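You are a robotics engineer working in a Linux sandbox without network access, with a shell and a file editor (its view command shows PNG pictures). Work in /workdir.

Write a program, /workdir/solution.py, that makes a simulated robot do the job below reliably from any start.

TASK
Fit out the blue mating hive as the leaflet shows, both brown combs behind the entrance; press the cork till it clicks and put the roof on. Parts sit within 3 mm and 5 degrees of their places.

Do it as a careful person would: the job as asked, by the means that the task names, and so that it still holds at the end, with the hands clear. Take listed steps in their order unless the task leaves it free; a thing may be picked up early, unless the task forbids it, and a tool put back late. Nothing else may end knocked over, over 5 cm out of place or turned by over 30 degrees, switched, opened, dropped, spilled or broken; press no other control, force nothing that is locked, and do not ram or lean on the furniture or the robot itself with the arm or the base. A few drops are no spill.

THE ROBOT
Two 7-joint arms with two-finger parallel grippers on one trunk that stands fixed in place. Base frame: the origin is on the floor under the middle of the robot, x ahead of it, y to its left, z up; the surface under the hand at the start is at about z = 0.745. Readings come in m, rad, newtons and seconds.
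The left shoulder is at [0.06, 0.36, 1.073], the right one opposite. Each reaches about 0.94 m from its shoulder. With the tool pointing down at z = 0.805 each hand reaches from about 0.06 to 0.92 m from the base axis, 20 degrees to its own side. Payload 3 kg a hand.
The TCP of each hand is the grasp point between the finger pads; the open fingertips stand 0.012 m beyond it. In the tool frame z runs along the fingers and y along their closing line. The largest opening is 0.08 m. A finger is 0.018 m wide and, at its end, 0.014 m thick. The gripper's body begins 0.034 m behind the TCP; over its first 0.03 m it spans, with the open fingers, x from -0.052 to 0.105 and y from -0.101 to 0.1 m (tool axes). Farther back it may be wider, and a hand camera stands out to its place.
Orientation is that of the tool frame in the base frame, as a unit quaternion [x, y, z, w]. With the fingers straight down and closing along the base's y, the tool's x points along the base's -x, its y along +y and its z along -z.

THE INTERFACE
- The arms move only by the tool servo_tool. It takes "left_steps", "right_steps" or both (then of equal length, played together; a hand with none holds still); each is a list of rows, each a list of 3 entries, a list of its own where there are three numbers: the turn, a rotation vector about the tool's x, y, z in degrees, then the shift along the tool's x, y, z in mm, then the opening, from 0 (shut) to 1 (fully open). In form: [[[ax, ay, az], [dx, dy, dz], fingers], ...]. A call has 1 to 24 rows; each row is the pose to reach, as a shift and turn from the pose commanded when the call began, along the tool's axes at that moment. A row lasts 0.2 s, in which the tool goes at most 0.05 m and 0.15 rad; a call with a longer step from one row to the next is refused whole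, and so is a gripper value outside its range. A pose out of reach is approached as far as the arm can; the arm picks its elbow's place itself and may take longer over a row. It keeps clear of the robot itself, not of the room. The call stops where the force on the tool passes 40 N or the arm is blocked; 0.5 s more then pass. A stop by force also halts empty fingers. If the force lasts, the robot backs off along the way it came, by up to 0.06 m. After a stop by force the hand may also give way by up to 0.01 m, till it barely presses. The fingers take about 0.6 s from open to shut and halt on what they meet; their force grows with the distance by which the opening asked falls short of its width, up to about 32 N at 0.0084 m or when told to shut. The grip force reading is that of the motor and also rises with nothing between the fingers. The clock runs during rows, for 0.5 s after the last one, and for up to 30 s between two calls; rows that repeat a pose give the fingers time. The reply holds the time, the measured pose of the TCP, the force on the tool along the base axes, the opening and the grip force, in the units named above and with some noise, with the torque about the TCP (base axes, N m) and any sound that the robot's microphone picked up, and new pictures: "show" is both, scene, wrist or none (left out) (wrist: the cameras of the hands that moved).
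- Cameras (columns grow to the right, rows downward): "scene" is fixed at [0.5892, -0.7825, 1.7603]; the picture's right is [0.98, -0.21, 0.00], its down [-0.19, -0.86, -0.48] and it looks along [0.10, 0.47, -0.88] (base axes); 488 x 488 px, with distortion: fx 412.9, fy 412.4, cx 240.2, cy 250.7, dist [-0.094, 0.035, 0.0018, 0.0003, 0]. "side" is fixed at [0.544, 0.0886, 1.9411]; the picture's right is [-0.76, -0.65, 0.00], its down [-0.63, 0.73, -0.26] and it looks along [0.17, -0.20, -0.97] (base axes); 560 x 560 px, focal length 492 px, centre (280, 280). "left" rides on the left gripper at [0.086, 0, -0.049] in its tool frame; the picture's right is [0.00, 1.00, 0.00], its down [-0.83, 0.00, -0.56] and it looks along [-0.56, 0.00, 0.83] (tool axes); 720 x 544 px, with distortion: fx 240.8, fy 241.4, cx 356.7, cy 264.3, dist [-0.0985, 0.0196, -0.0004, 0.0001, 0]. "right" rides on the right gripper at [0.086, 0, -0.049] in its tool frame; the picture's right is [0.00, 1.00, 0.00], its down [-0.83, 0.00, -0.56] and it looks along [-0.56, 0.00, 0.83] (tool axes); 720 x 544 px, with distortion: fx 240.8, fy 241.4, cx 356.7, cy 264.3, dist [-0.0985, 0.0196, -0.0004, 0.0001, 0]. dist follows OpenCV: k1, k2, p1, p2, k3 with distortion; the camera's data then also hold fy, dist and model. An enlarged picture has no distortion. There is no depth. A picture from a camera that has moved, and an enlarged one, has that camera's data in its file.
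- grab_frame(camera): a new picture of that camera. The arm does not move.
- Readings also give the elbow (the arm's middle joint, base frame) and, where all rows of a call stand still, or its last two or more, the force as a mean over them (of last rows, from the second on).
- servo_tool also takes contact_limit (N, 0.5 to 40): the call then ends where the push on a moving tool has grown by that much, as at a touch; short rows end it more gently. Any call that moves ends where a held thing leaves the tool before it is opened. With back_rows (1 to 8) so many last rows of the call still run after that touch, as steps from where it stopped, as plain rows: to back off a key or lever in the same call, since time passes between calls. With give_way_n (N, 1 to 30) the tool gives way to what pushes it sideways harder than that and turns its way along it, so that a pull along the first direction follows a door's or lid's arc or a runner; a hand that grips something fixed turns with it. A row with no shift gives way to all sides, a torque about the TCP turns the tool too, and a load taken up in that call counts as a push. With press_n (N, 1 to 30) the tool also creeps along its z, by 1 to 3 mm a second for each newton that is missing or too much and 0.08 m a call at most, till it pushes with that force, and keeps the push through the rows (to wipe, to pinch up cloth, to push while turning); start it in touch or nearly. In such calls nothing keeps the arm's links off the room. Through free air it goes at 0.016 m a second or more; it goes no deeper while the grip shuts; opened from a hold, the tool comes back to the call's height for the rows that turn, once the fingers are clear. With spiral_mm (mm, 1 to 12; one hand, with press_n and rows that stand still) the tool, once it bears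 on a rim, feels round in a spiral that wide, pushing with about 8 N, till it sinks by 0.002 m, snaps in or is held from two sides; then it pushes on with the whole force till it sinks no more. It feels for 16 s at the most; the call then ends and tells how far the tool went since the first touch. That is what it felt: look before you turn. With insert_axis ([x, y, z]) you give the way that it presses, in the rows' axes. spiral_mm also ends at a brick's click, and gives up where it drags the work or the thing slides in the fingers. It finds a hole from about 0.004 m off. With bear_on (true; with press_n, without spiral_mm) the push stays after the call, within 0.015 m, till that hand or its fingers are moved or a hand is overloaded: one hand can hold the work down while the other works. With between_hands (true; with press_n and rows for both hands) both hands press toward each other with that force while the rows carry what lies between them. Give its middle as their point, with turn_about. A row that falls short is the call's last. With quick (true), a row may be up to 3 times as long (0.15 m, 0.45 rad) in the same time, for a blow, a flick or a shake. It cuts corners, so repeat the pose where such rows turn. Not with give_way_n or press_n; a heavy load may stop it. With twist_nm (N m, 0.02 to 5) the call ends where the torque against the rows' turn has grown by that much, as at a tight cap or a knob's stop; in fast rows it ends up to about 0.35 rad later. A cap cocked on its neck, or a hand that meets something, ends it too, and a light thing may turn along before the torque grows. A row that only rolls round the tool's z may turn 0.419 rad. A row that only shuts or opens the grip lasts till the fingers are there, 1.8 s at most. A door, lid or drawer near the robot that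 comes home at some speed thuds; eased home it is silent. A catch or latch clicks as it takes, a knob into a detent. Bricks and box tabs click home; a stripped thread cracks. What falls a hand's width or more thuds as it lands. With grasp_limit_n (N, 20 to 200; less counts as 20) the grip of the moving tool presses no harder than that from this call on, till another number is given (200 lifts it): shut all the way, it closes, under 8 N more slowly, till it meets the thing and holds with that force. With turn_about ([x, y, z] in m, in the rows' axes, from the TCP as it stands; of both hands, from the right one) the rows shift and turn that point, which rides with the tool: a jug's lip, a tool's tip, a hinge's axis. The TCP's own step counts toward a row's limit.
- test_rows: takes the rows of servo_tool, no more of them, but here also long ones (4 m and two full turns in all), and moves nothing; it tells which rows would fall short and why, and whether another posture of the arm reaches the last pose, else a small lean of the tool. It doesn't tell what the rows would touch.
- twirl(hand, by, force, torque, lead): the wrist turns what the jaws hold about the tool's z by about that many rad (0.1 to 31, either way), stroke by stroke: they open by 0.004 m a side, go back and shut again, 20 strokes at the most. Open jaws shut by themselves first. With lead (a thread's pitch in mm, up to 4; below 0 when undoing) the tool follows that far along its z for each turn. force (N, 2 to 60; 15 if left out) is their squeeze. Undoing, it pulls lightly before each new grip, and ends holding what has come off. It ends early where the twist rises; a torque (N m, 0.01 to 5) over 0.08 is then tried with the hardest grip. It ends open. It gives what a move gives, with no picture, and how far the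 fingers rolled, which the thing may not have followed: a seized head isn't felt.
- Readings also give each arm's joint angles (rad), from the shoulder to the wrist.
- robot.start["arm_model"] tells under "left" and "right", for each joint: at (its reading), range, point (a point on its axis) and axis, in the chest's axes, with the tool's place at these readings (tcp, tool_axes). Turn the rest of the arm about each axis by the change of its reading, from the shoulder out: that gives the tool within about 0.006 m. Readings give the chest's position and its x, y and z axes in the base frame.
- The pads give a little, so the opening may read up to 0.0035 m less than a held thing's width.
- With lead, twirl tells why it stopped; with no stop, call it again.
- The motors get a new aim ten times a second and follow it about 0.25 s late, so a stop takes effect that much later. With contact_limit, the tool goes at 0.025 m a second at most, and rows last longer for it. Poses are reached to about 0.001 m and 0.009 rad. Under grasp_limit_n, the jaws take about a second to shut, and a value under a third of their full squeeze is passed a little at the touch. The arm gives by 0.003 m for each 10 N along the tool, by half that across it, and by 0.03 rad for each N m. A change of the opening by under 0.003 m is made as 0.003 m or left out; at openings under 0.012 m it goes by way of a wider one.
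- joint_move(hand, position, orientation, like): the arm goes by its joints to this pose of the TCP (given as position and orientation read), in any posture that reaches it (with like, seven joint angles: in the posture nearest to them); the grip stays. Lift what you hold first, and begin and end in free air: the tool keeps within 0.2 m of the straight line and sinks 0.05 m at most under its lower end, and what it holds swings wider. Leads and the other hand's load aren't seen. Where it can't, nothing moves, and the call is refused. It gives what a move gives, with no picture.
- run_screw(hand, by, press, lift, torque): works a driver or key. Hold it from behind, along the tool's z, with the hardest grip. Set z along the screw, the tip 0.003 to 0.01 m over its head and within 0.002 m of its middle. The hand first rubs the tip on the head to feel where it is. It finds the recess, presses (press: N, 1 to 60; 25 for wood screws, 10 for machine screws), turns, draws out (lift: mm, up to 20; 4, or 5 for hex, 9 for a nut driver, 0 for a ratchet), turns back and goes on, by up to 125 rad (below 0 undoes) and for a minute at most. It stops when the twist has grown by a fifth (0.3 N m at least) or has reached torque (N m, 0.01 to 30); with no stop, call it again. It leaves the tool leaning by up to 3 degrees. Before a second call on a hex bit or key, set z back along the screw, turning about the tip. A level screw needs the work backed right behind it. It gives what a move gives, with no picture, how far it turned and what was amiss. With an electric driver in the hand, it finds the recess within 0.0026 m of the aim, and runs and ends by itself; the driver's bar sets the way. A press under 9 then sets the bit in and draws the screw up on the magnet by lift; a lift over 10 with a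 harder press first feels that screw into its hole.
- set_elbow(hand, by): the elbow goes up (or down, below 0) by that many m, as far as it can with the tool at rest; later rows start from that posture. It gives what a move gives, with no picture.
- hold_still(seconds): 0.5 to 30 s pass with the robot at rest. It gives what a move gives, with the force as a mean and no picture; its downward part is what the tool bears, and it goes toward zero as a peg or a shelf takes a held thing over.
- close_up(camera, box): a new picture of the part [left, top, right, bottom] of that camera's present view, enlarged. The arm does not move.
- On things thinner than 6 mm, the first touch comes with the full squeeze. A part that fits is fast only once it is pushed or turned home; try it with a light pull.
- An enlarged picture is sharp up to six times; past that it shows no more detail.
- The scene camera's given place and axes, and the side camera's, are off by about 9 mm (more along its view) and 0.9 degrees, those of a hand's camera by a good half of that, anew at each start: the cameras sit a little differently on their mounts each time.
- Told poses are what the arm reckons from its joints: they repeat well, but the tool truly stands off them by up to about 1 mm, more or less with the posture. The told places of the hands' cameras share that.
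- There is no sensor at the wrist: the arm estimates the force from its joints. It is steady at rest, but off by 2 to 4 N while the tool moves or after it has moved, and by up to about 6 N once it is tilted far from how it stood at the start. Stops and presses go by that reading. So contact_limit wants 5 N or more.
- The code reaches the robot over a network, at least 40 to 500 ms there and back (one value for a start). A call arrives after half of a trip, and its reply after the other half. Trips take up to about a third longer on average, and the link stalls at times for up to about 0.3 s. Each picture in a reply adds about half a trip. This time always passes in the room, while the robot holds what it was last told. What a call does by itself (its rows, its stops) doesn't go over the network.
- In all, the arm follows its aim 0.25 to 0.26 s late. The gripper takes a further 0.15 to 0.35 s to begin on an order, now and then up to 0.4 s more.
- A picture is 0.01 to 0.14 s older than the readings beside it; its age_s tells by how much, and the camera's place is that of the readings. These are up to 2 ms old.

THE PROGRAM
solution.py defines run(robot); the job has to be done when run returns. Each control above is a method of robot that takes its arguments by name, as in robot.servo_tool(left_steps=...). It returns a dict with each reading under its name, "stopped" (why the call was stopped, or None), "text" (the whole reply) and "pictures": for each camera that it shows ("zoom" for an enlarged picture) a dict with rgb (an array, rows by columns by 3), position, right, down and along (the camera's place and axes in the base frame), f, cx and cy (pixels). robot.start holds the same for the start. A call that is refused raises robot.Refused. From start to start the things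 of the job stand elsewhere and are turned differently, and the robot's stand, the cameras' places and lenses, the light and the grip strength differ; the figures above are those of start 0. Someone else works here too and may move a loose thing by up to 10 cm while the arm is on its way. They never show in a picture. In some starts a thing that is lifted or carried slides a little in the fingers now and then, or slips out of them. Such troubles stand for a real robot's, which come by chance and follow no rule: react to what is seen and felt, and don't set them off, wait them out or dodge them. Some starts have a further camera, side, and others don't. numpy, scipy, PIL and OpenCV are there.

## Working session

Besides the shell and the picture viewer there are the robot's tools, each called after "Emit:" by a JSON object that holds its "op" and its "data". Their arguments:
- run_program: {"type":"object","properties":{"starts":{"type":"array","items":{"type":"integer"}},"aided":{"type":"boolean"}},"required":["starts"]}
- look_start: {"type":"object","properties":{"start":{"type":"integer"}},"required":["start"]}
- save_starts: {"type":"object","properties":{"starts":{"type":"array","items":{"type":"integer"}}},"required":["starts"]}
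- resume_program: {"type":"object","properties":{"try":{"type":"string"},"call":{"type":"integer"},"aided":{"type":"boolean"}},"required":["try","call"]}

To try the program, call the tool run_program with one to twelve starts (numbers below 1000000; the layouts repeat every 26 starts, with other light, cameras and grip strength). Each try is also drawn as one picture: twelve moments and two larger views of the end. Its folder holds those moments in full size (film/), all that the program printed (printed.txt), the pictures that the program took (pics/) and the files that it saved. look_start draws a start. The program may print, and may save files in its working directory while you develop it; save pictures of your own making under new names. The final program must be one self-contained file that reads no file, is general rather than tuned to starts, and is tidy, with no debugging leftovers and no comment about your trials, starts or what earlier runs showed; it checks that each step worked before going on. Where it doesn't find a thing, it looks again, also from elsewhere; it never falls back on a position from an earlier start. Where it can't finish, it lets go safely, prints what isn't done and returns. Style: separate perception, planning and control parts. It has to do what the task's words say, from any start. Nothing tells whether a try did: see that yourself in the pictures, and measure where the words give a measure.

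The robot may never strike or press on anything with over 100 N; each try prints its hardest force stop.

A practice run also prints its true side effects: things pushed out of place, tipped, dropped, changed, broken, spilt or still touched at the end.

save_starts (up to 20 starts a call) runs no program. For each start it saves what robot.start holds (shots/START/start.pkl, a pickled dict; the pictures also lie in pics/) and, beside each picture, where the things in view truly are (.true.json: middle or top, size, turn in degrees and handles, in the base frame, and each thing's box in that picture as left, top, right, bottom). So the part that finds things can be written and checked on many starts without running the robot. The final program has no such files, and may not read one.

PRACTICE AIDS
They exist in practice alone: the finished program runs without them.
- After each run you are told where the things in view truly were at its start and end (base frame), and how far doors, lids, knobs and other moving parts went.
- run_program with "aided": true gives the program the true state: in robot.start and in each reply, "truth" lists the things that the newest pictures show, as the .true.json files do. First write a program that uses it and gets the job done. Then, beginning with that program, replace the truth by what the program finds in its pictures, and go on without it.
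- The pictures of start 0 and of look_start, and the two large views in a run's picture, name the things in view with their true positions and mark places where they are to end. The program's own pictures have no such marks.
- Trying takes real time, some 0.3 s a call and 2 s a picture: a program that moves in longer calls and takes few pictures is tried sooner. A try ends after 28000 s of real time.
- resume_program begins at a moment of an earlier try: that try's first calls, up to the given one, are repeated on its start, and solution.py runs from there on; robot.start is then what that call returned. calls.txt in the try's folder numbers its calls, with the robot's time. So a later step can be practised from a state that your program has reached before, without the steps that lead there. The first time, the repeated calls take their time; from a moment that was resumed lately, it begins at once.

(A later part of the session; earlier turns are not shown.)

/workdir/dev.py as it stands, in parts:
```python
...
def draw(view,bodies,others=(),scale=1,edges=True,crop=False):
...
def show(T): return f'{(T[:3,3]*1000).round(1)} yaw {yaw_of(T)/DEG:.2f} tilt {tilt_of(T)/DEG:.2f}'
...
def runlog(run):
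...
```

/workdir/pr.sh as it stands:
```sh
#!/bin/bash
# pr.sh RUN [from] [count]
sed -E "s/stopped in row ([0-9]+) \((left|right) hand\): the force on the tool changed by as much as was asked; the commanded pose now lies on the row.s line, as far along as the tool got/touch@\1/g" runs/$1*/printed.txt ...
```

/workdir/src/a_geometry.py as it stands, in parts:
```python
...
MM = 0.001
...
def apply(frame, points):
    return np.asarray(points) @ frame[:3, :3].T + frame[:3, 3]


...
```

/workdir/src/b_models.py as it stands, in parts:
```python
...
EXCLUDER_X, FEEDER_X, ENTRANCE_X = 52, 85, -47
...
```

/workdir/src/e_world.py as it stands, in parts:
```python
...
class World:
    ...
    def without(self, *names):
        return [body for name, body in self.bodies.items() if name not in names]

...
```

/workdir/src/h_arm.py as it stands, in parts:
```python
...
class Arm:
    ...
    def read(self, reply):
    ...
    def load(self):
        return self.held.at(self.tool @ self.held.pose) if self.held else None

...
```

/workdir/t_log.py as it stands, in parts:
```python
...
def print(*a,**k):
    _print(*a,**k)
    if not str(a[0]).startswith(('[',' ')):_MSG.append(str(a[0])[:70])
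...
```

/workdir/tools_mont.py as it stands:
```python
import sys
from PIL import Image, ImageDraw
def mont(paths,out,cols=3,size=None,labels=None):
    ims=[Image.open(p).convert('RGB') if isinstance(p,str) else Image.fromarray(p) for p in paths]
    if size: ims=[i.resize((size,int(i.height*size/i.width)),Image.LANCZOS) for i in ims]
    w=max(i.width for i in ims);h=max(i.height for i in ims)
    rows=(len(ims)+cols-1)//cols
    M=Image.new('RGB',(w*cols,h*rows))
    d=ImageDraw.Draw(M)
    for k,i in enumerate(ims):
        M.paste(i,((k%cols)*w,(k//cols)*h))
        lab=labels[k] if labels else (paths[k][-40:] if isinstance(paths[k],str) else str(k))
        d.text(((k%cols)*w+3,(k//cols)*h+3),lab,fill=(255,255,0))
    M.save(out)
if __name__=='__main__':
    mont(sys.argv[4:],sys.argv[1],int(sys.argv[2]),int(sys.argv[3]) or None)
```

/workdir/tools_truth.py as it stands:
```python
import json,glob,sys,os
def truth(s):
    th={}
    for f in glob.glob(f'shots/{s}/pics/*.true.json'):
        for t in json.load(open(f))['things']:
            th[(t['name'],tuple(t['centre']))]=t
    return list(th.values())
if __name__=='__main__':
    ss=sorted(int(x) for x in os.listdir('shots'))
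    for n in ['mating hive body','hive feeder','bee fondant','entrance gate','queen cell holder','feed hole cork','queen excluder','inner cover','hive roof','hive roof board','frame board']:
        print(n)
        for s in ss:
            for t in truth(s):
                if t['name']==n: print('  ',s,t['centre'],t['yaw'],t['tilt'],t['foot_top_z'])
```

View /workdir/v/m.png

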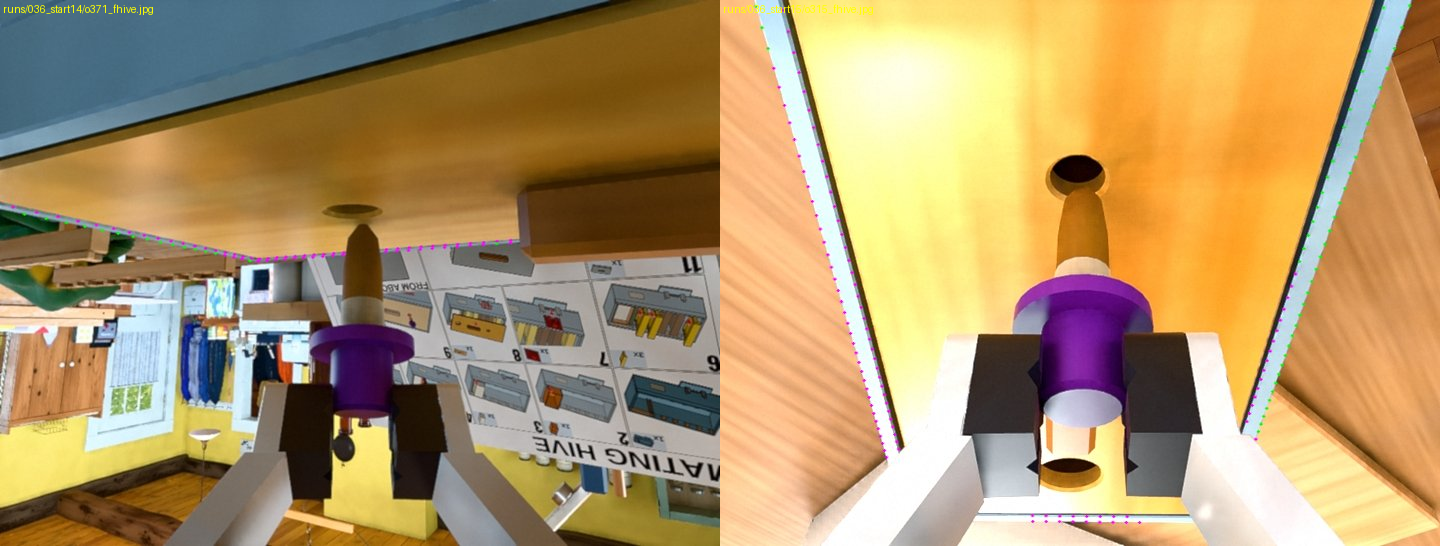

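```bash
cd /workdir; ./pr.sh 036_start15 1 5000 170 | awk '/step =.*inner cover/{f=1} f' | head -32; cat src/h_arm.py; cat dev.py; cat t30.py
```

```text
[281 1614s] step =========== inner cover [0.1 0.5 0.2] [-0.6  1.1  1. ]
[281 1614s] from_table -> l c=4.6 w=14 tcp=[3, 0, 22] lean=15 hd=-79 to hive lean=15 hd=58
[286 1628s] follow hive True 0.75/2971 [-0.   0.4 -0.5] [-0.4 -0.1 -0.3] 
[288 1633s] follow inner cover True 0.92/499 [-0.1 -0.1 -0.2] [ 0.3 -0.1  0.1] 
[290 1639s] follow inner cover True 0.89/486 [-0.4 -0.3  0.6] [ 0.1 -0.1  0. ] 
[292 1645s] grip -> width 13.7 F [-1.  -0.2  1.3]
[299 1679s] pin 0.67 [ 0.7 -0.4  0.9] [0.05 0.01 0.18]
[299 1683s] load inner cover 0.79/966 [-0.7 -0.   4.4] [ 0.1  0.3 -0.1] 
[301 1691s] insert -> True above seat [-1.  -0.7  0.5] [-0.  -0.1  0.3] F [ 1.5  1.1 -0.2]
[304 1696s] follow hive True 0.78/223 [ 0.3 -0.1  0.2] [-0.1  0.2 -0. ] 
[304 1697s] SEAT inner cover 0.84/495 off 1.1mm 0.1deg [-1.1  0.1 -0. ] [-0.   0.   0.1] 
[304 1697s] step =========== cell holder [ 0.8  1.1 -0.3] [-1.   1.1  1. ]
[304 1699s] from_table -> r c=0.3 w=13 tcp=[0, 0, 48] lean=1 hd=30 to inner cover lean=0 hd=60
[306 1707s] follow cell holder True 0.83/586 [ 0.1 -0.4  1.8] [ 3.   1.  -0.5] 
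[308 1712s] follow cell holder True 0.79/473 [-0.4  1.1 -2.4] [ 0.7  0.1 -0.6] 
[310 1716s] grip -> width 12.9 F [ 1.5 -0.6  2.4]
[315 1741s] follow hive False 0.34/146 [-0.3 -0.8  0.2] [ 0.  -0.2  0.1] 
cell holder: the hive is not where it was
[320 1766s] locate hive 0.00    
[328 1816s] locate hive 0.00    
[336 1889s] locate hive 0.00    
[349 1952s] follow frame board True 0.79/2229 [ 0.3 -1.  -0.3] [ 0.3  0.5 -0.2] 
[349 1952s] follow roof True 0.87/1275 [ 0.3  0.1 -0.1] [ 0.1 -0.1  0. ] 
[349 1953s] follow roof board True 0.71/444 [ 1.1  0.8 -1.8] [-0.  -0.2 -0.1] 
[349 1960s] locate hive 0.39  [ 666. -188.  795.] yaw 58 
[353 1993s] locate hive 0.00    
[361 2041s] locate hive 0.00    
[369 2118s] locate hive 0.00    
[382 2210s] follow frame board True 0.71/1451 [-0.6 -0.5 -0.1] [-0.2 -0.4 -0.1] 
[382 2211s] follow roof True 0.90/914 [-0.2  0.6  0.1] [ 0.5  0.2 -0. ] 
[382 2211s] follow roof board True 0.83/392 [ 0.1 -0.2  0.2] [0.2 0.1 0.1] 
[382 2217s] locate hive 0.33  [ 666. -188.  795.] yaw 58 
# ======================================================================================
# Control, part 1: one arm with its gripper and camera
# ======================================================================================

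WIDEST = 80 * MM
MOST_ROWS = 24
PLAIN_POSTURE = [0, 0.6, 0, 1.7, 0, 1.1, 0]
CAMERA_ON_TOOL = pose(np.array([[0, 1, 0], [-0.8275, 0, -0.5614], [-0.5614, 0, 0.8275]]).T, (0.08635, 0, -0.0484))


class Setback(Exception):
    """A step went wrong in a way that another try may mend."""


class Arm:
    def __init__(self, robot, side):
        self.robot, self.side = robot, side
        self.chain = Chain(robot.start, side)
        self.lens = robot.start["pictures"][side]
        self.mount = Mount((4 * MM, 4 * MM, 8 * MM), 0.6 * DEG)
        self.clicked = False    # since this was last cleared
        self.wound_up = False
        self.read(robot.start)
        self.aim, self.opening = self.tool, WIDEST
        self.held = None        # a Body in the tool's frame
        self.grasp = None

    def read(self, reply):
        turn = Rotation.from_quat(reply[self.side + "_orientation"]).as_matrix()
        self.tool = pose(turn, reply[self.side + "_position"])
        self.width = reply[self.side + "_width"]
        self.force = np.array(reply[self.side + "_ft_force"])
        self.joints = np.array(reply[self.side + "_joint angles"])
        self.clicked |= "snap" in reply["text"] or "click" in reply["text"]
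        self.reply = reply

    @property
    def load(self):
        return self.held.at(self.tool @ self.held.pose) if self.held else None

    @property
    def blind(self):
        return self.held is not None and KINDS[self.held.name].lid

    @property
    def parts(self):
        return [Body("gripper", gripper_solid(self.width), self.tool), *filter(None, [self.load])]

    @property
    def holding(self):
        """Whether the jaws stand as far apart as the thing between them is wide."""
        return self.held is not None and abs(self.width - self.grasp.width) < min(
            self.grasp.slack, 0.75 * self.grasp.width)

    def play(self, poses, **options):
        """Lead the tool through these poses; tells whether it was stopped on the way."""
        for first in range(0, len(poses), MOST_ROWS):
            part, back = poses[first:first + MOST_ROWS], inverse(self.aim)
            rows = [[(rotvec(back @ step) / DEG).tolist(), ((back @ step)[:3, 3] / MM).tolist(),
                     float(self.opening / WIDEST)] for step in part]
            try:
                self.read(self.robot.servo_tool(**{self.side + "_steps": rows}, **options))
            except self.robot.Refused as refusal:
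                raise Setback(f"the {self.side} arm refused a move: {refusal}") from refusal
            short = distance(self.tool, part[-1]) > 8 * MM or angle_between(self.tool, part[-1]) > 4 * DEG
            if self.reply["stopped"] or short:
                self.wound_up |= "at its end" in self.reply["text"]
                self.chain.girth += 20 * MM * ("forearm on something" in self.reply["text"])
                self.aim = self.tool
                return True
            self.aim = part[-1]
        return False

    def move(self, poses):
        """A move through free air."""
        if self.play(poses):
            raise Setback(f"the {self.side} arm did not get there: {self.reply['stopped'] or 'out of reach'}")

    def feel(self, poses, limit=8):
        """A slow move that ends at a touch; tells whether there was one."""
        return self.play(poses, contact_limit=limit)

    def bear_down(self, poses, force):
        """Lead the tool through these poses while it presses downward."""
        self.play(poses, press_n=force, insert_axis=(-EZ @ self.aim[:3, :3]).tolist())
        self.aim = self.tool

    def ease_off(self):
        """Come up from pressing, and take the pose that the tool then springs back to as its aim."""
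        rows = creep(self.aim, moved(self.aim, EZ * 30 * MM), 6 * MM)
        self.play(rows + rows[-1:] * 3)
        self.aim = self.tool

    def set_fingers(self, opening, **options):
        self.opening = float(np.clip(opening, 0, WIDEST))
        self.play([self.aim], **options)

    @property
    def contorted(self):
        """Whether the arm has run against a joint's end, or has its shoulder or forearm turned so that it may."""
        return self.wound_up or (abs(self.joints[0]) > 1.7 and self.joints[1] < 0) or abs(self.joints[4]) > 2.2

    def unwind(self, tool):
        """Go by the joints to the plainest posture that has the tool at this pose."""
        try:
            self.read(self.robot.joint_move(hand=self.side, position=tool[:3, 3].tolist(), like=PLAIN_POSTURE,
                                            orientation=Rotation.from_matrix(tool[:3, :3]).as_quat().tolist()))
        except self.robot.Refused:
            return
        self.aim, self.wound_up = self.tool if self.reply["stopped"] else tool, False

    def aim_for(self, tool):
        """The pose to ask for, near the present one, so that the tool comes to rest at this one."""
        return tool @ inverse(self.tool) @ self.aim

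    def look(self, points=None, margin=12 * MM):
        """An enlarged picture around these points, or of all that lies above the fingers."""
        size = np.array(self.lens["rgb"].shape[1::-1])
        low, high = size * (0.16, 0), size * (0.84, 0.68)
        if points is not None:
            local = apply(inverse(self.tool @ CAMERA_ON_TOOL @ self.mount.correction), points)
            flat = capped(local[:, :2] / np.maximum(local[:, 2:], 0.01), 1.6)
            radius = (flat ** 2).sum(1, keepdims=True)
            bend = self.lens.get("dist", (0, 0))
            pixels = self.lens["f"] * flat * (1 + bend[0] * radius + bend[1] * radius ** 2)
            pixels += (self.lens["cx"], self.lens["cy"])
            rim = self.lens["f"] * margin / max(np.median(local[:, 2]), 0.05)
            low, high = np.clip(pixels.min(0) - rim, 0, size), np.clip(pixels.max(0) + rim, 0, size)
        half = np.maximum((high - low) / 2, size / 12)
        middle = np.clip((low + high) / 2, half, size - half)
        corners = [int(value) for value in (*(middle - half), *(middle + half))]
        view = View(self.robot.close_up(camera=self.side, box=corners)["pictures"]["zoom"], self.mount)
        self.tool = view.told @ inverse(CAMERA_ON_TOOL)
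        view.robot_parts = self.parts
        return view
"""development helpers: load the source parts, draw overlays, fit shape parameters"""
import glob,json,os,pickle,sys,time
from PIL import Image, ImageDraw
from tools_mont import mont
for _f in sorted(glob.glob('/workdir/src/*.py')): exec(compile(open(_f).read(),_f,'exec'))
from base import load
np.set_printoptions(suppress=True,linewidth=170,precision=3)
TOLD=pose(np.array([[0,1,0],[-0.8275,0,-0.5614],[-0.5614,0,0.8275]]).T,(0.08635,0,-0.0484))
def picview(path,mount,opening=0.08):
    v=View(load(path),mount)
    v.tool=v.told@inverse(TOLD)
    if opening is not None: v.robot_parts=[Body('gripper',gripper_solid(opening),v.tool)]
    return v
def draw(view,bodies,others=(),scale=1,edges=True,crop=False):
    im=cv2.resize(view.rgb,None,fx=scale,fy=scale,interpolation=cv2.INTER_CUBIC).copy();allp=[]
    for b in bodies:
        s=outline(b,view,[o for o in list(bodies)+list(others) if o is not b and o.name!=b.name],1500)
        if not len(s.local): continue
        px=view.project(apply(b.pose,s.local));allp.append(px)
        off,w=find_edges(view,px,s,3)
        for p,o,ww in zip(px,off,w):
            c=(0,255,0) if abs(o)<1.3 and ww>0.3 else (255,0,255)
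            cv2.circle(im,tuple(int(round(a*16)) for a in (p*scale-0.5)),12,c,-1,cv2.LINE_AA,4)
    if crop and allp:
        a=np.vstack(allp)*scale;lo=np.maximum(a.min(0)-20,0).astype(int);hi=(a.max(0)+20).astype(int);im=im[lo[1]:hi[1],lo[0]:hi[0]]
    return im
def show(T): return f'{(T[:3,3]*1000).round(1)} yaw {yaw_of(T)/DEG:.2f} tilt {tilt_of(T)/DEG:.2f}'
def showm(m): return f'{(m.error[:3]*1000).round(2)} {(m.error[3:]/DEG).round(3)}'
NAMES={'hive':'mating hive body','frame board':'frame board','roof board':'hive roof board','feeder':'hive feeder','fondant':'bee fondant','excluder':'queen excluder','gate':'entrance gate','inner cover':'inner cover','cell holder':'queen cell holder','cork':'feed hole cork','roof':'hive roof','brown':'brown comb frame','yellow':'yellow foundation frame'}
from tools_truth import truth
EXTRA={(1,'roof board'):(.773,.157,-73),(1,'frame board'):(.73,-.545,-90),(2,'roof board'):(.805,.155,-82),(4,'roof board'):(.772,.133,-85),(8,'roof board'):(.85,.27,-90),(8,'frame board'):(.78,-.445,-90),(9,'roof board'):(.791,.234,-87),(9,'frame board'):(.735,-.433,-87),(10,'frame board'):(.78,-.445,-90),(3,'frame board'):(.735,-.499,-91),(4,'frame board'):(.73,-.545,-90)}
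def true_of(s,name):
    r=[t for t in truth(s) if t['name']==NAMES[name if name in NAMES else name.split()[0]]]
    if not r: x,y,a=EXTRA[s,name];r=[dict(centre=[x,y,.79 if name=='frame board' else .751],yaw=a,tilt=0)]
    return r
def miss(s,name,T):
    m=apply(T,KINDS[name].solid.centre);t=min(true_of(s,name),key=lambda t:norm(m-t['centre']))
    per=360/KINDS[name].spins;dy=(np.arctan2(T[1,0],T[0,0])/DEG-t['yaw']+per/2)%per-per/2
    return (m-t['centre'])*1000,dy,tilt_of(T)/DEG-t['tilt']
def sm(s,name,T):
    d,y,t=miss(s,name,T);return f'({d[0]:.1f},{d[1]:.1f},{d[2]:.1f}|{y:.0f},{t:.0f})'
def survey_log(s):
    log=pickle.load(open(glob.glob(f'runs/00[89]_start{s}/log.pkl')[0],'rb'));ms={h:Mount((4*MM,4*MM,8*MM),.6*DEG) for h in('left','right')};V=[]
    for l in log:
        v=View(l,ms[l['side']]);v.robot_parts=[Body('gripper',gripper_solid(.08),v.told@inverse(CAMERA_ON_TOOL))];V.append(v)
    return V,ms
SS=(0,1,2,3,4,5,7,8,9,10)
def calibrated(s,cache={}):
    V,ms=survey_log(s);f=f'v/cal{s}.pkl'
    if not os.path.exists(f):
        t=true_of(s,'hive')[0];res={}
        for side,idx in(('right',(2,3,4)),('left',(7,8,9))):
            e=Estimate(body_of('hive',upright(*t['centre'][:2],TABLE,t['yaw']*DEG)@at_mm(0,12.5,0)),doubt(15,.05,.02,5))
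            for _ in range(3): fit([e],[V[i] for i in idx],(),(12,8,5,3,2,1.2,.7,.6),[ms[side]],200)
            res[side]=ms[side].error
        pickle.dump((res,e.body.pose),open(f,'wb'))
    res,T=pickle.load(open(f,'rb'))
    for k in ms: ms[k].error=res[k]
    return V,ms,body_of('hive',T)
def upright_truth(s,name):
    return [upright(*t['centre'],t['yaw']*DEG)@shift(*-KINDS[name].solid.centre) for t in true_of(s,name) if t['tilt']<5]
def known(s):
    return {n:body_of(n,T) for n,T in pickle.load(open(f'v/w{s}.pkl','rb')).items()}

def at_mm(x,y,z): return shift(x*MM,y*MM,z*MM)
class FakeRobot:
    def __init__(s,n): s.start=pickle.load(open(f'shots/{n}/start.pkl','rb'))
def fake_arms(n):
    r=FakeRobot(n);return [Arm(r,h) for h in('left','right')]
def showleg(l):
    if l is None: return 'NONE'
    t=l.start@l.grasp.hold
    return f'{l.arm.side[0]} c={l.cost:.1f} w={l.grasp.width/MM:.0f} tcp={(l.grasp.hold[:3,3]/MM).round().astype(int).tolist()} lean={lean_of(t)/DEG:.0f} hd={heading_of(t)/DEG:.0f} -> {l.where.base}'
def why(arm,name,at,relief,drop):
    G=grasps_of(KINDS[name]);tw=twins_of(name,at);T=(tw[:,None]@np.array([g.hold for g in G])).reshape(-1,4,4);G=G*len(tw)
    idx=np.flatnonzero(lean_of(T)<MOST_LEAN);rows=[]
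    if not len(idx):print('no lean');return
    hi=T[idx].copy();hi[:,2,3]=CARRY_LEVEL;ok=arm.chain.reaches(T[idx]);okh=arm.chain.reaches(hi)
    for i,a,b in zip(idx,ok,okh):
        g=G[i];f=relief.rise(T[i:i+1],finger_solid(round(g.opening/MM)).skin(3*MM),1)[0]+.5*MM;p=relief.rise(T[i:i+1],PALM.skin(11*MM),5)[0]+1.5*MM
        rows.append((max(f,p)+(not a)*.05+(not b)*.02,f'w{g.width/MM:.0f} tcp={(g.hold[:3,3]/MM).round().astype(int).tolist()} lean {lean_of(T[i])/DEG:.0f} hd {heading_of(T[i])/DEG:.0f} finger {f/MM:.1f} palm {p/MM:.1f} ik {a} {b}'))
    print(name,arm.side,len(idx),'span %.3f'%arm.chain.span(at[:3,3]));[print('    ',r[1]) for r in sorted(rows)[:3]]
def runlog(run):
    L=pickle.load(open(glob.glob(f'runs/{run}*/log.pkl')[0],'rb'));out={}
    for l in L:
        l['rgb']=cv2.imdecode(l['rgb'],cv2.IMREAD_UNCHANGED);out[l['n']]=l
    last={l['side']:l['mount'] for l in L};ms={}
    for h in last: ms[h]=Mount((4*MM,4*MM,8*MM),.6*DEG);ms[h].error=last[h].copy()
    V={}
    for n,l in out.items():
        v=View(l,ms[l['side']]);v.tool=v.told@inverse(CAMERA_ON_TOOL);v.robot_parts=[Body('gripper',gripper_solid(l['width']),v.tool)];v.number=n
        v.world=World();v.world.bodies={k:body_of(k,T) for k,T in l['world'].items()};v.world.bases=dict(l['bases'])
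        v.load=l['held'] and body_of(l['held'][0],v.tool@l['held'][1]);v.side=l['side'];v.arm_tool=v.tool
        if l.get('other'):
            t,wd,h=l['other'];v.robot_parts.append(Body('gripper',gripper_solid(wd),t))
            if h: v.load=body_of(h[0],t@h[1]);v.arm_tool=t
        if v.load: v.robot_parts.append(v.load)
        v.truth=l.get('truth');V[n]=v
    return V,ms
def fit_shape(build,params,items,mounts=(),free=None,reaches=(2,1.5,1,0.7,0.5,0.5),sd=2):
    """items: list of (Estimate, views, others); all share the solid build(**params)"""
    free=free or list(params);p0=dict(params);params=dict(params)
    for reach_mm in reaches:
        solid=build(**params);D=[]
        for k in free:
            q=dict(params);q[k]+=0.01;D.append((build(**q).points-solid.points)/0.01)
        D=np.array(D);n=len(free);size=n+6*len(items)+6*len(mounts);M=[];E=solid.points[solid.edge_ends];ab=E[:,1]-E[:,0]
        for i,(e,views,others) in enumerate(items):
            e.body.solid=solid
            for v in views:
                s=outline(e.body,v,others,600)
                if not len(s.local):continue
                reach=max(2.5,reach_mm*MM/v.pixel_size(e.body.middle));px=v.project(apply(e.body.pose,s.local))
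                off,w=find_edges(v,px,s,reach)
                t=np.clip(((s.local[:,None]-E[:,0])*ab).sum(2)/(ab**2).sum(1),0,1);k=np.linalg.norm(E[:,0]+t[...,None]*ab-s.local[:,None],axis=2).argmin(1)
                sh=t[np.arange(len(k)),k];en=solid.edge_ends[k]
                dl=D[:,en[:,0]]*(1-sh)[None,:,None]+D[:,en[:,1]]*sh[None,:,None]
                M.append((i,v,s,px+off[:,None]*s.normal,w,reach,dl))
        for it in range(5):
            N=np.zeros((size,size));g=np.zeros(size)
            for i,v,s,t,w,reach,dl in M:
                b=items[i][0].body;r,jb,jm=edge_equations(v,items[i][0],s,t);J=np.zeros((len(r),size))
                J[:,:n]=np.einsum('pnk,nk->np',dl,jb[:,:3]@b.pose[:3,:3]);J[:,n+6*i:n+6*i+6]=jb
                if v.mount in mounts: a=n+6*len(items)+6*list(mounts).index(v.mount);J[:,a:a+6]=jm
                sc=max(0.4*reach,1);W=w*s.worth/(1+(r/sc)**2)**2/(2*sc)**2;N+=J.T@(J*W[:,None]);g+=J.T@(r*W)
            N[:n,:n]+=np.eye(n)/sd**2;g[:n]+=np.array([params[k]-p0[k] for k in free])/sd**2
            for i,(e,_,_) in enumerate(items):
                bl=slice(n+6*i,n+6*i+6);ax=np.kron(np.eye(2),e.axes);S=ax@np.diag(e.doubt**-2.)@ax.T
                off=np.r_[e.body.middle-apply(e.expected,e.body.solid.centre),rotvec(e.body.pose[:3,:3]@e.expected[:3,:3].T)]
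                N[bl,bl]+=S;g[bl]+=S@off
            for i,m in enumerate(mounts):
                bl=slice(n+6*len(items)+6*i,n+6*len(items)+6*i+6);N[bl,bl]+=np.diag(m.doubt**-2.);g[bl]+=m.error/m.doubt**2
            st=-np.linalg.solve(N,g)
            for k,d in zip(free,st):params[k]+=d
            for m in M: m[2].local=m[2].local+np.einsum('pnk,p->nk',m[6],st[:n])
            for (e,_,_),c in zip(items,st[n:].reshape(-1,6)):
                mid=e.body.middle;e.body.pose=pose(rot(c[3:]),mid+c[:3])@shift(*-mid)@e.body.pose
            for m,c in zip(mounts,st[n+6*len(items):].reshape(-1,6)):m.error=m.error+c
    sds=np.sqrt(np.diag(np.linalg.inv(N)))
    print(', '.join(f'{k}={params[k]:.2f}({s:.2f})' for k,s in zip(free,sds)))
    for e,_,_ in items: e.body.solid=build(**params)
    return params
def level(T,z): return upright(T[0,3],T[1,3],z,yaw_of(T))
from dev import *
ims=[];lab=[]
for a in sys.argv[1:]:
    run,*ns=a.split(',');V,ms=runlog(run)
    for n in ns:
        lo,hi=(int(x) for x in (n.split('-')*2)[:2])
        for k in V:
            if lo<=k<=hi: ims.append(V[k].rgb);lab.append(f'{run[-7:]} {k} {V[k].side}')
mont(ims,'v/m.png',int(os.environ.get('C',4)),int(os.environ.get('W',420)),lab);print(lab)
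```

```bash
cd /workdir; ls runs/036_start19 | grep -E "^o(29[0-9]|30[0-9]|31[01])" | tr '\n' ' '; ls runs/036_start20 | grep -E "^o28" | tr '\n' ' '; python3 tools_mont.py v/m.png 3 520 runs/036_start19/o286_scork.jpg runs/036_start19/o304_fhive.jpg runs/036_start19/o305_hcork.jpg runs/036_start19/o311_hcork.jpg $(ls runs/036_start20/o28[24]_lcork.jpg) && echo ok
```

```text
o290_fhive.jpg o290_scork.jpg o292_fhive.jpg o292_lcork.jpg o292_scork.jpg o294_fhive.jpg o294_lcork.jpg o294_scork.jpg o296_fcork.jpg o298_fcork.jpg o304_fhive.jpg o304_hcork.jpg o305_hcork.jpg o310_fhive.jpg o310_hcork.jpg o311_hcork.jpg o280_fhive.jpg o280_scork.jpg o282_fhive.jpg o282_lcork.jpg o282_scork.jpg o284_fhive.jpg o284_lcork.jpg o284_scork.jpg o286_fcork.jpg o288_lframeboard.jpg ok
```

View /workdir/v/m.png

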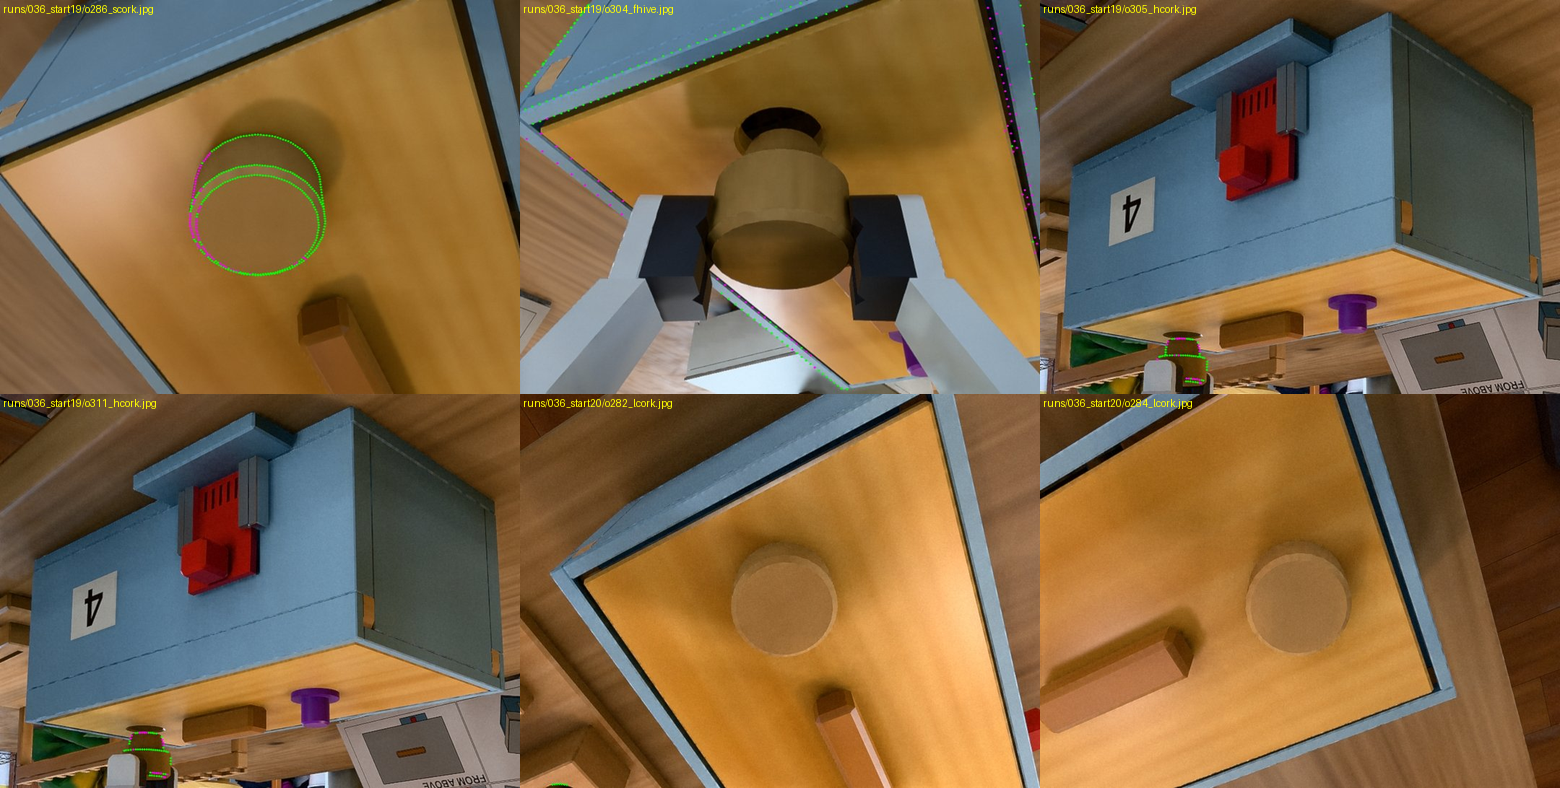

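```bash
cd /workdir; sed -n '282,284p;306,309p' runs/036_start19/calls.txt | cut -c1-300; cat > t34.py <<'E'
from dev import *
J=pickle.load(open('runs/036_start19/joints.pkl','rb'))
for n,name,t,a in J:
    if 279<=n<=322: print(n,name,round(t,1),(np.array(a[1][0])*1000).round(1),round(a[1][4]*1000,1))
V,ms=runlog('036_start19')
for n in (280,286,304,310,316):
    w=V[n].world;print(n,show(w['hive'].pose),show(w['inner cover'].pose),(apply(w['inner cover'].pose,np.array([FEEDER_X*MM,0,0]))*1000).round(1), V[n].load and show(V[n].load.pose))
ims=[draw(V[n],[V[m].world['inner cover']],V[n].world.without('inner cover'),2) for n,m in((280,281),(304,305),(310,311),(316,317))]
mont(ims,'v/m.png',2,800)
E
python3 t34.py; grep -a "true\|cover\|cork" runs/036_start19/*.txt | grep -av printed | head
```

```text
282 578.3 s servo_tool
283 581.3 s servo_tool
284 582.8 s servo_tool
306 628.0 s servo_tool
307 631.1 s servo_tool
308 632.8 s servo_tool
309 633.9 s servo_toolbash: 12493 Killed                     python3 t34.py
```

View /workdir/v/m.png

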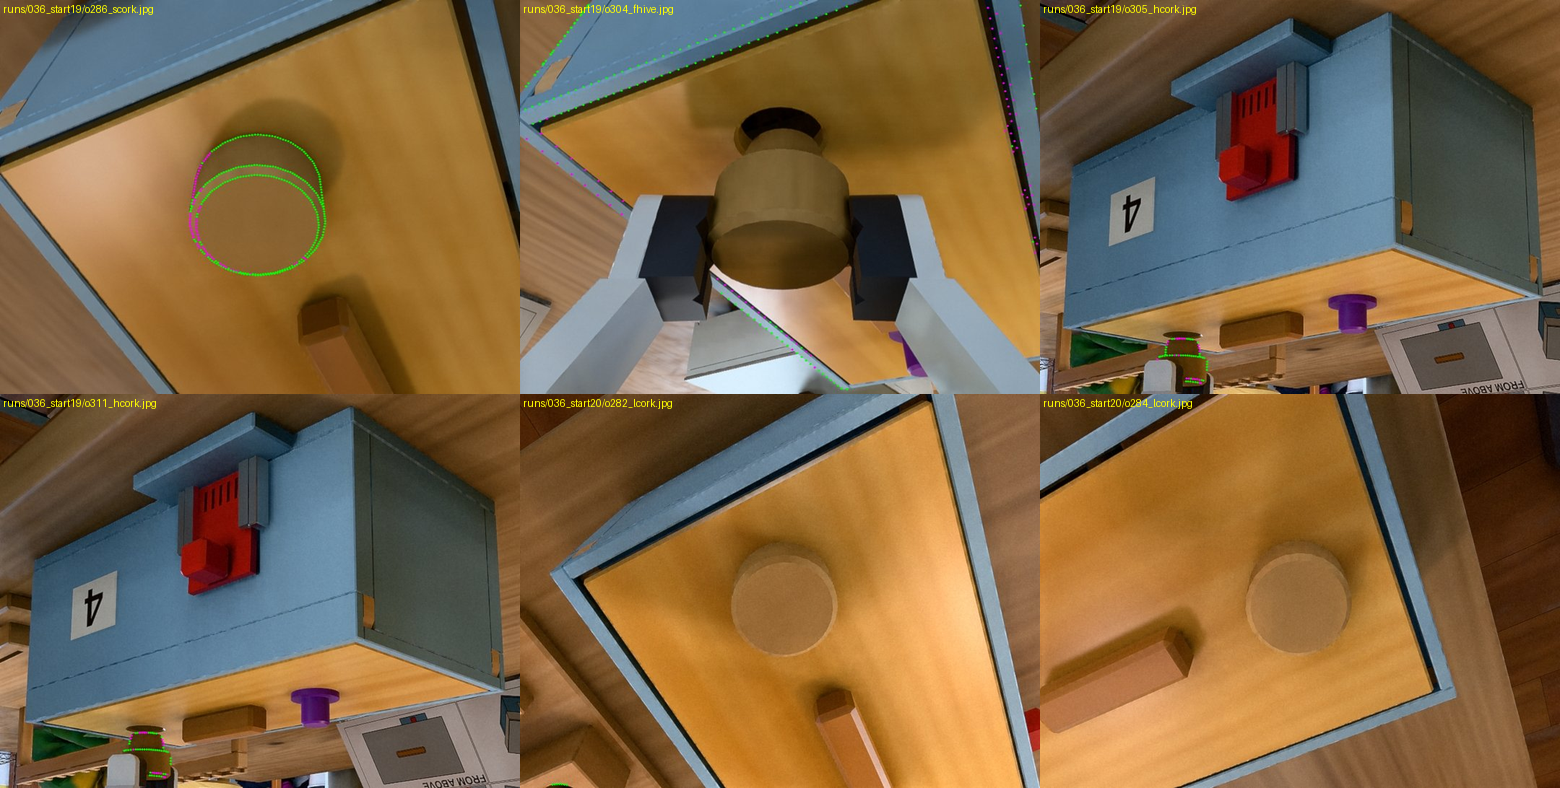

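```bash
cd /workdir; python3 - <<'E'
import re
s=open('dev.py').read()
s=s.replace("def runlog(run):\n    L=pickle.load(open(glob.glob(f'runs/{run}*/log.pkl')[0],'rb'));out={}\n    for l in L:","def runlog(run,lo=0,hi=10**6):\n    L=pickle.load(open(glob.glob(f'runs/{run}*/log.pkl')[0],'rb'));out={}\n    for l in [l for l in L if lo<=l['n']<=hi]:")
open('dev.py','w').write(s)
s=open('t30.py').read()
s=s.replace("V,ms=runlog(run)","al=[int(x) for n in ns for x in n.split('-')];V,ms=runlog(run,min(al),max(al))")
open('t30.py','w').write(s)
E
sed -i "s/runlog('036_start19')/runlog('036_start19',270,330)/" t34.py; rm v/m.png; python3 t34.py; df -h /workdir | tail -1; free -g | head -2
```

```text
279 servo_tool 575.8 [ 694.8 -219.7  875.9] 28.3
282 servo_tool 578.3 [ 696.7 -220.9  875.1] 28.3
283 servo_tool 581.3 [ 696.8 -221.1  862.6] 28.3
284 servo_tool 582.8 [ 696.9 -221.1  862.8] 39.4
285 servo_tool 585.3 [ 696.8 -220.8  935.5] 39.4
287 servo_tool 589.9 [ 732.7 -241.5  917.1] 39.4
289 servo_tool 593.8 [ 719.1 -182.2  917.2] 39.4
291 servo_tool 602.4 [ 728.3 -239.2  933.6] 39.4
293 servo_tool 606.1 [ 716.9 -186.9  934.1] 39.4
295 servo_tool 613.2 [ 696.8 -220.7  911.3] 39.4
297 servo_tool 615.3 [ 697.  -220.4  891.3] 39.4
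299 servo_tool 618.3 [ 698.1 -219.2  862.5] 39.4
300 servo_tool 619.6 [ 698.1 -219.3  862.5] 28.3
301 servo_tool 622.0 [ 697.9 -219.2  909.8] 28.3
302 servo_tool 623.3 [ 696.4 -219.6  910.3] 28.3
303 servo_tool 625.6 [ 697.2 -219.3  875.7] 28.3
306 servo_tool 628.0 [ 698.4 -218.9  873.7] 28.3
307 servo_tool 631.1 [ 698.1 -219.1  862.7] 28.3
308 servo_tool 632.8 [ 698.5 -218.3  876. ] 28.3
309 servo_tool 633.9 [ 697.7 -218.   876. ] 28.3
312 servo_tool 637.4 [ 698.  -217.6  873.8] 28.3
313 servo_tool 640.4 [ 698.7 -218.2  862.5] 28.3
314 servo_tool 642.1 [ 698.4 -218.2  875.7] 28.3
315 servo_tool 643.6 [ 697.4 -217.7  876.6] 28.3
318 servo_tool 646.0 [ 699.6 -216.   873.7] 28.3
319 servo_tool 647.9 [ 699.9 -216.3  871.7] 28.3
320 servo_tool 648.9 [ 699.8 -216.6  876.2] 28.3
321 servo_tool 650.5 [ 699.1 -216.6  876.1] 28.3
280 [ 705.  -136.1  745.3] yaw -95.67 tilt 0.10 [ 705.  -134.8  839. ] yaw -96.02 tilt 1.57 [ 696.1 -219.3  836.8] [ 694.6 -218.6  848.5] yaw 149.90 tilt 1.46
286 [ 704.1 -135.7  745.5] yaw -95.75 tilt 0.25 [ 704.9 -133.3  839.2] yaw -95.09 tilt 1.60 [ 697.3 -217.9  836.8] None
304 [ 704.8 -135.7  745.6] yaw -95.72 tilt 0.23 [ 705.6 -134.1  839.2] yaw -95.17 tilt 1.43 [ 697.9 -218.8  837.1] [ 697.4 -217.9  849. ] yaw 149.98 tilt 1.33
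310 [ 705.1 -135.5  745. ] yaw -95.84 tilt 0.17 [ 706.1 -132.7  838.7] yaw -94.88 tilt 1.54 [ 698.8 -217.3  836.5] [ 698.  -217.   848.6] yaw 150.27 tilt 1.92
316 [ 705.2 -135.6  745.2] yaw -95.75 tilt 0.22 [ 706.2 -132.3  839. ] yaw -94.85 tilt 1.57 [ 699.  -217.   836.7] [ 697.6 -216.5  849.1] yaw 150.06 tilt 2.00
/dev/vda        252G   12G   70G  15% /
               total        used        free      shared  buff/cache   available
Mem:               3           0           2           0           0           3
```

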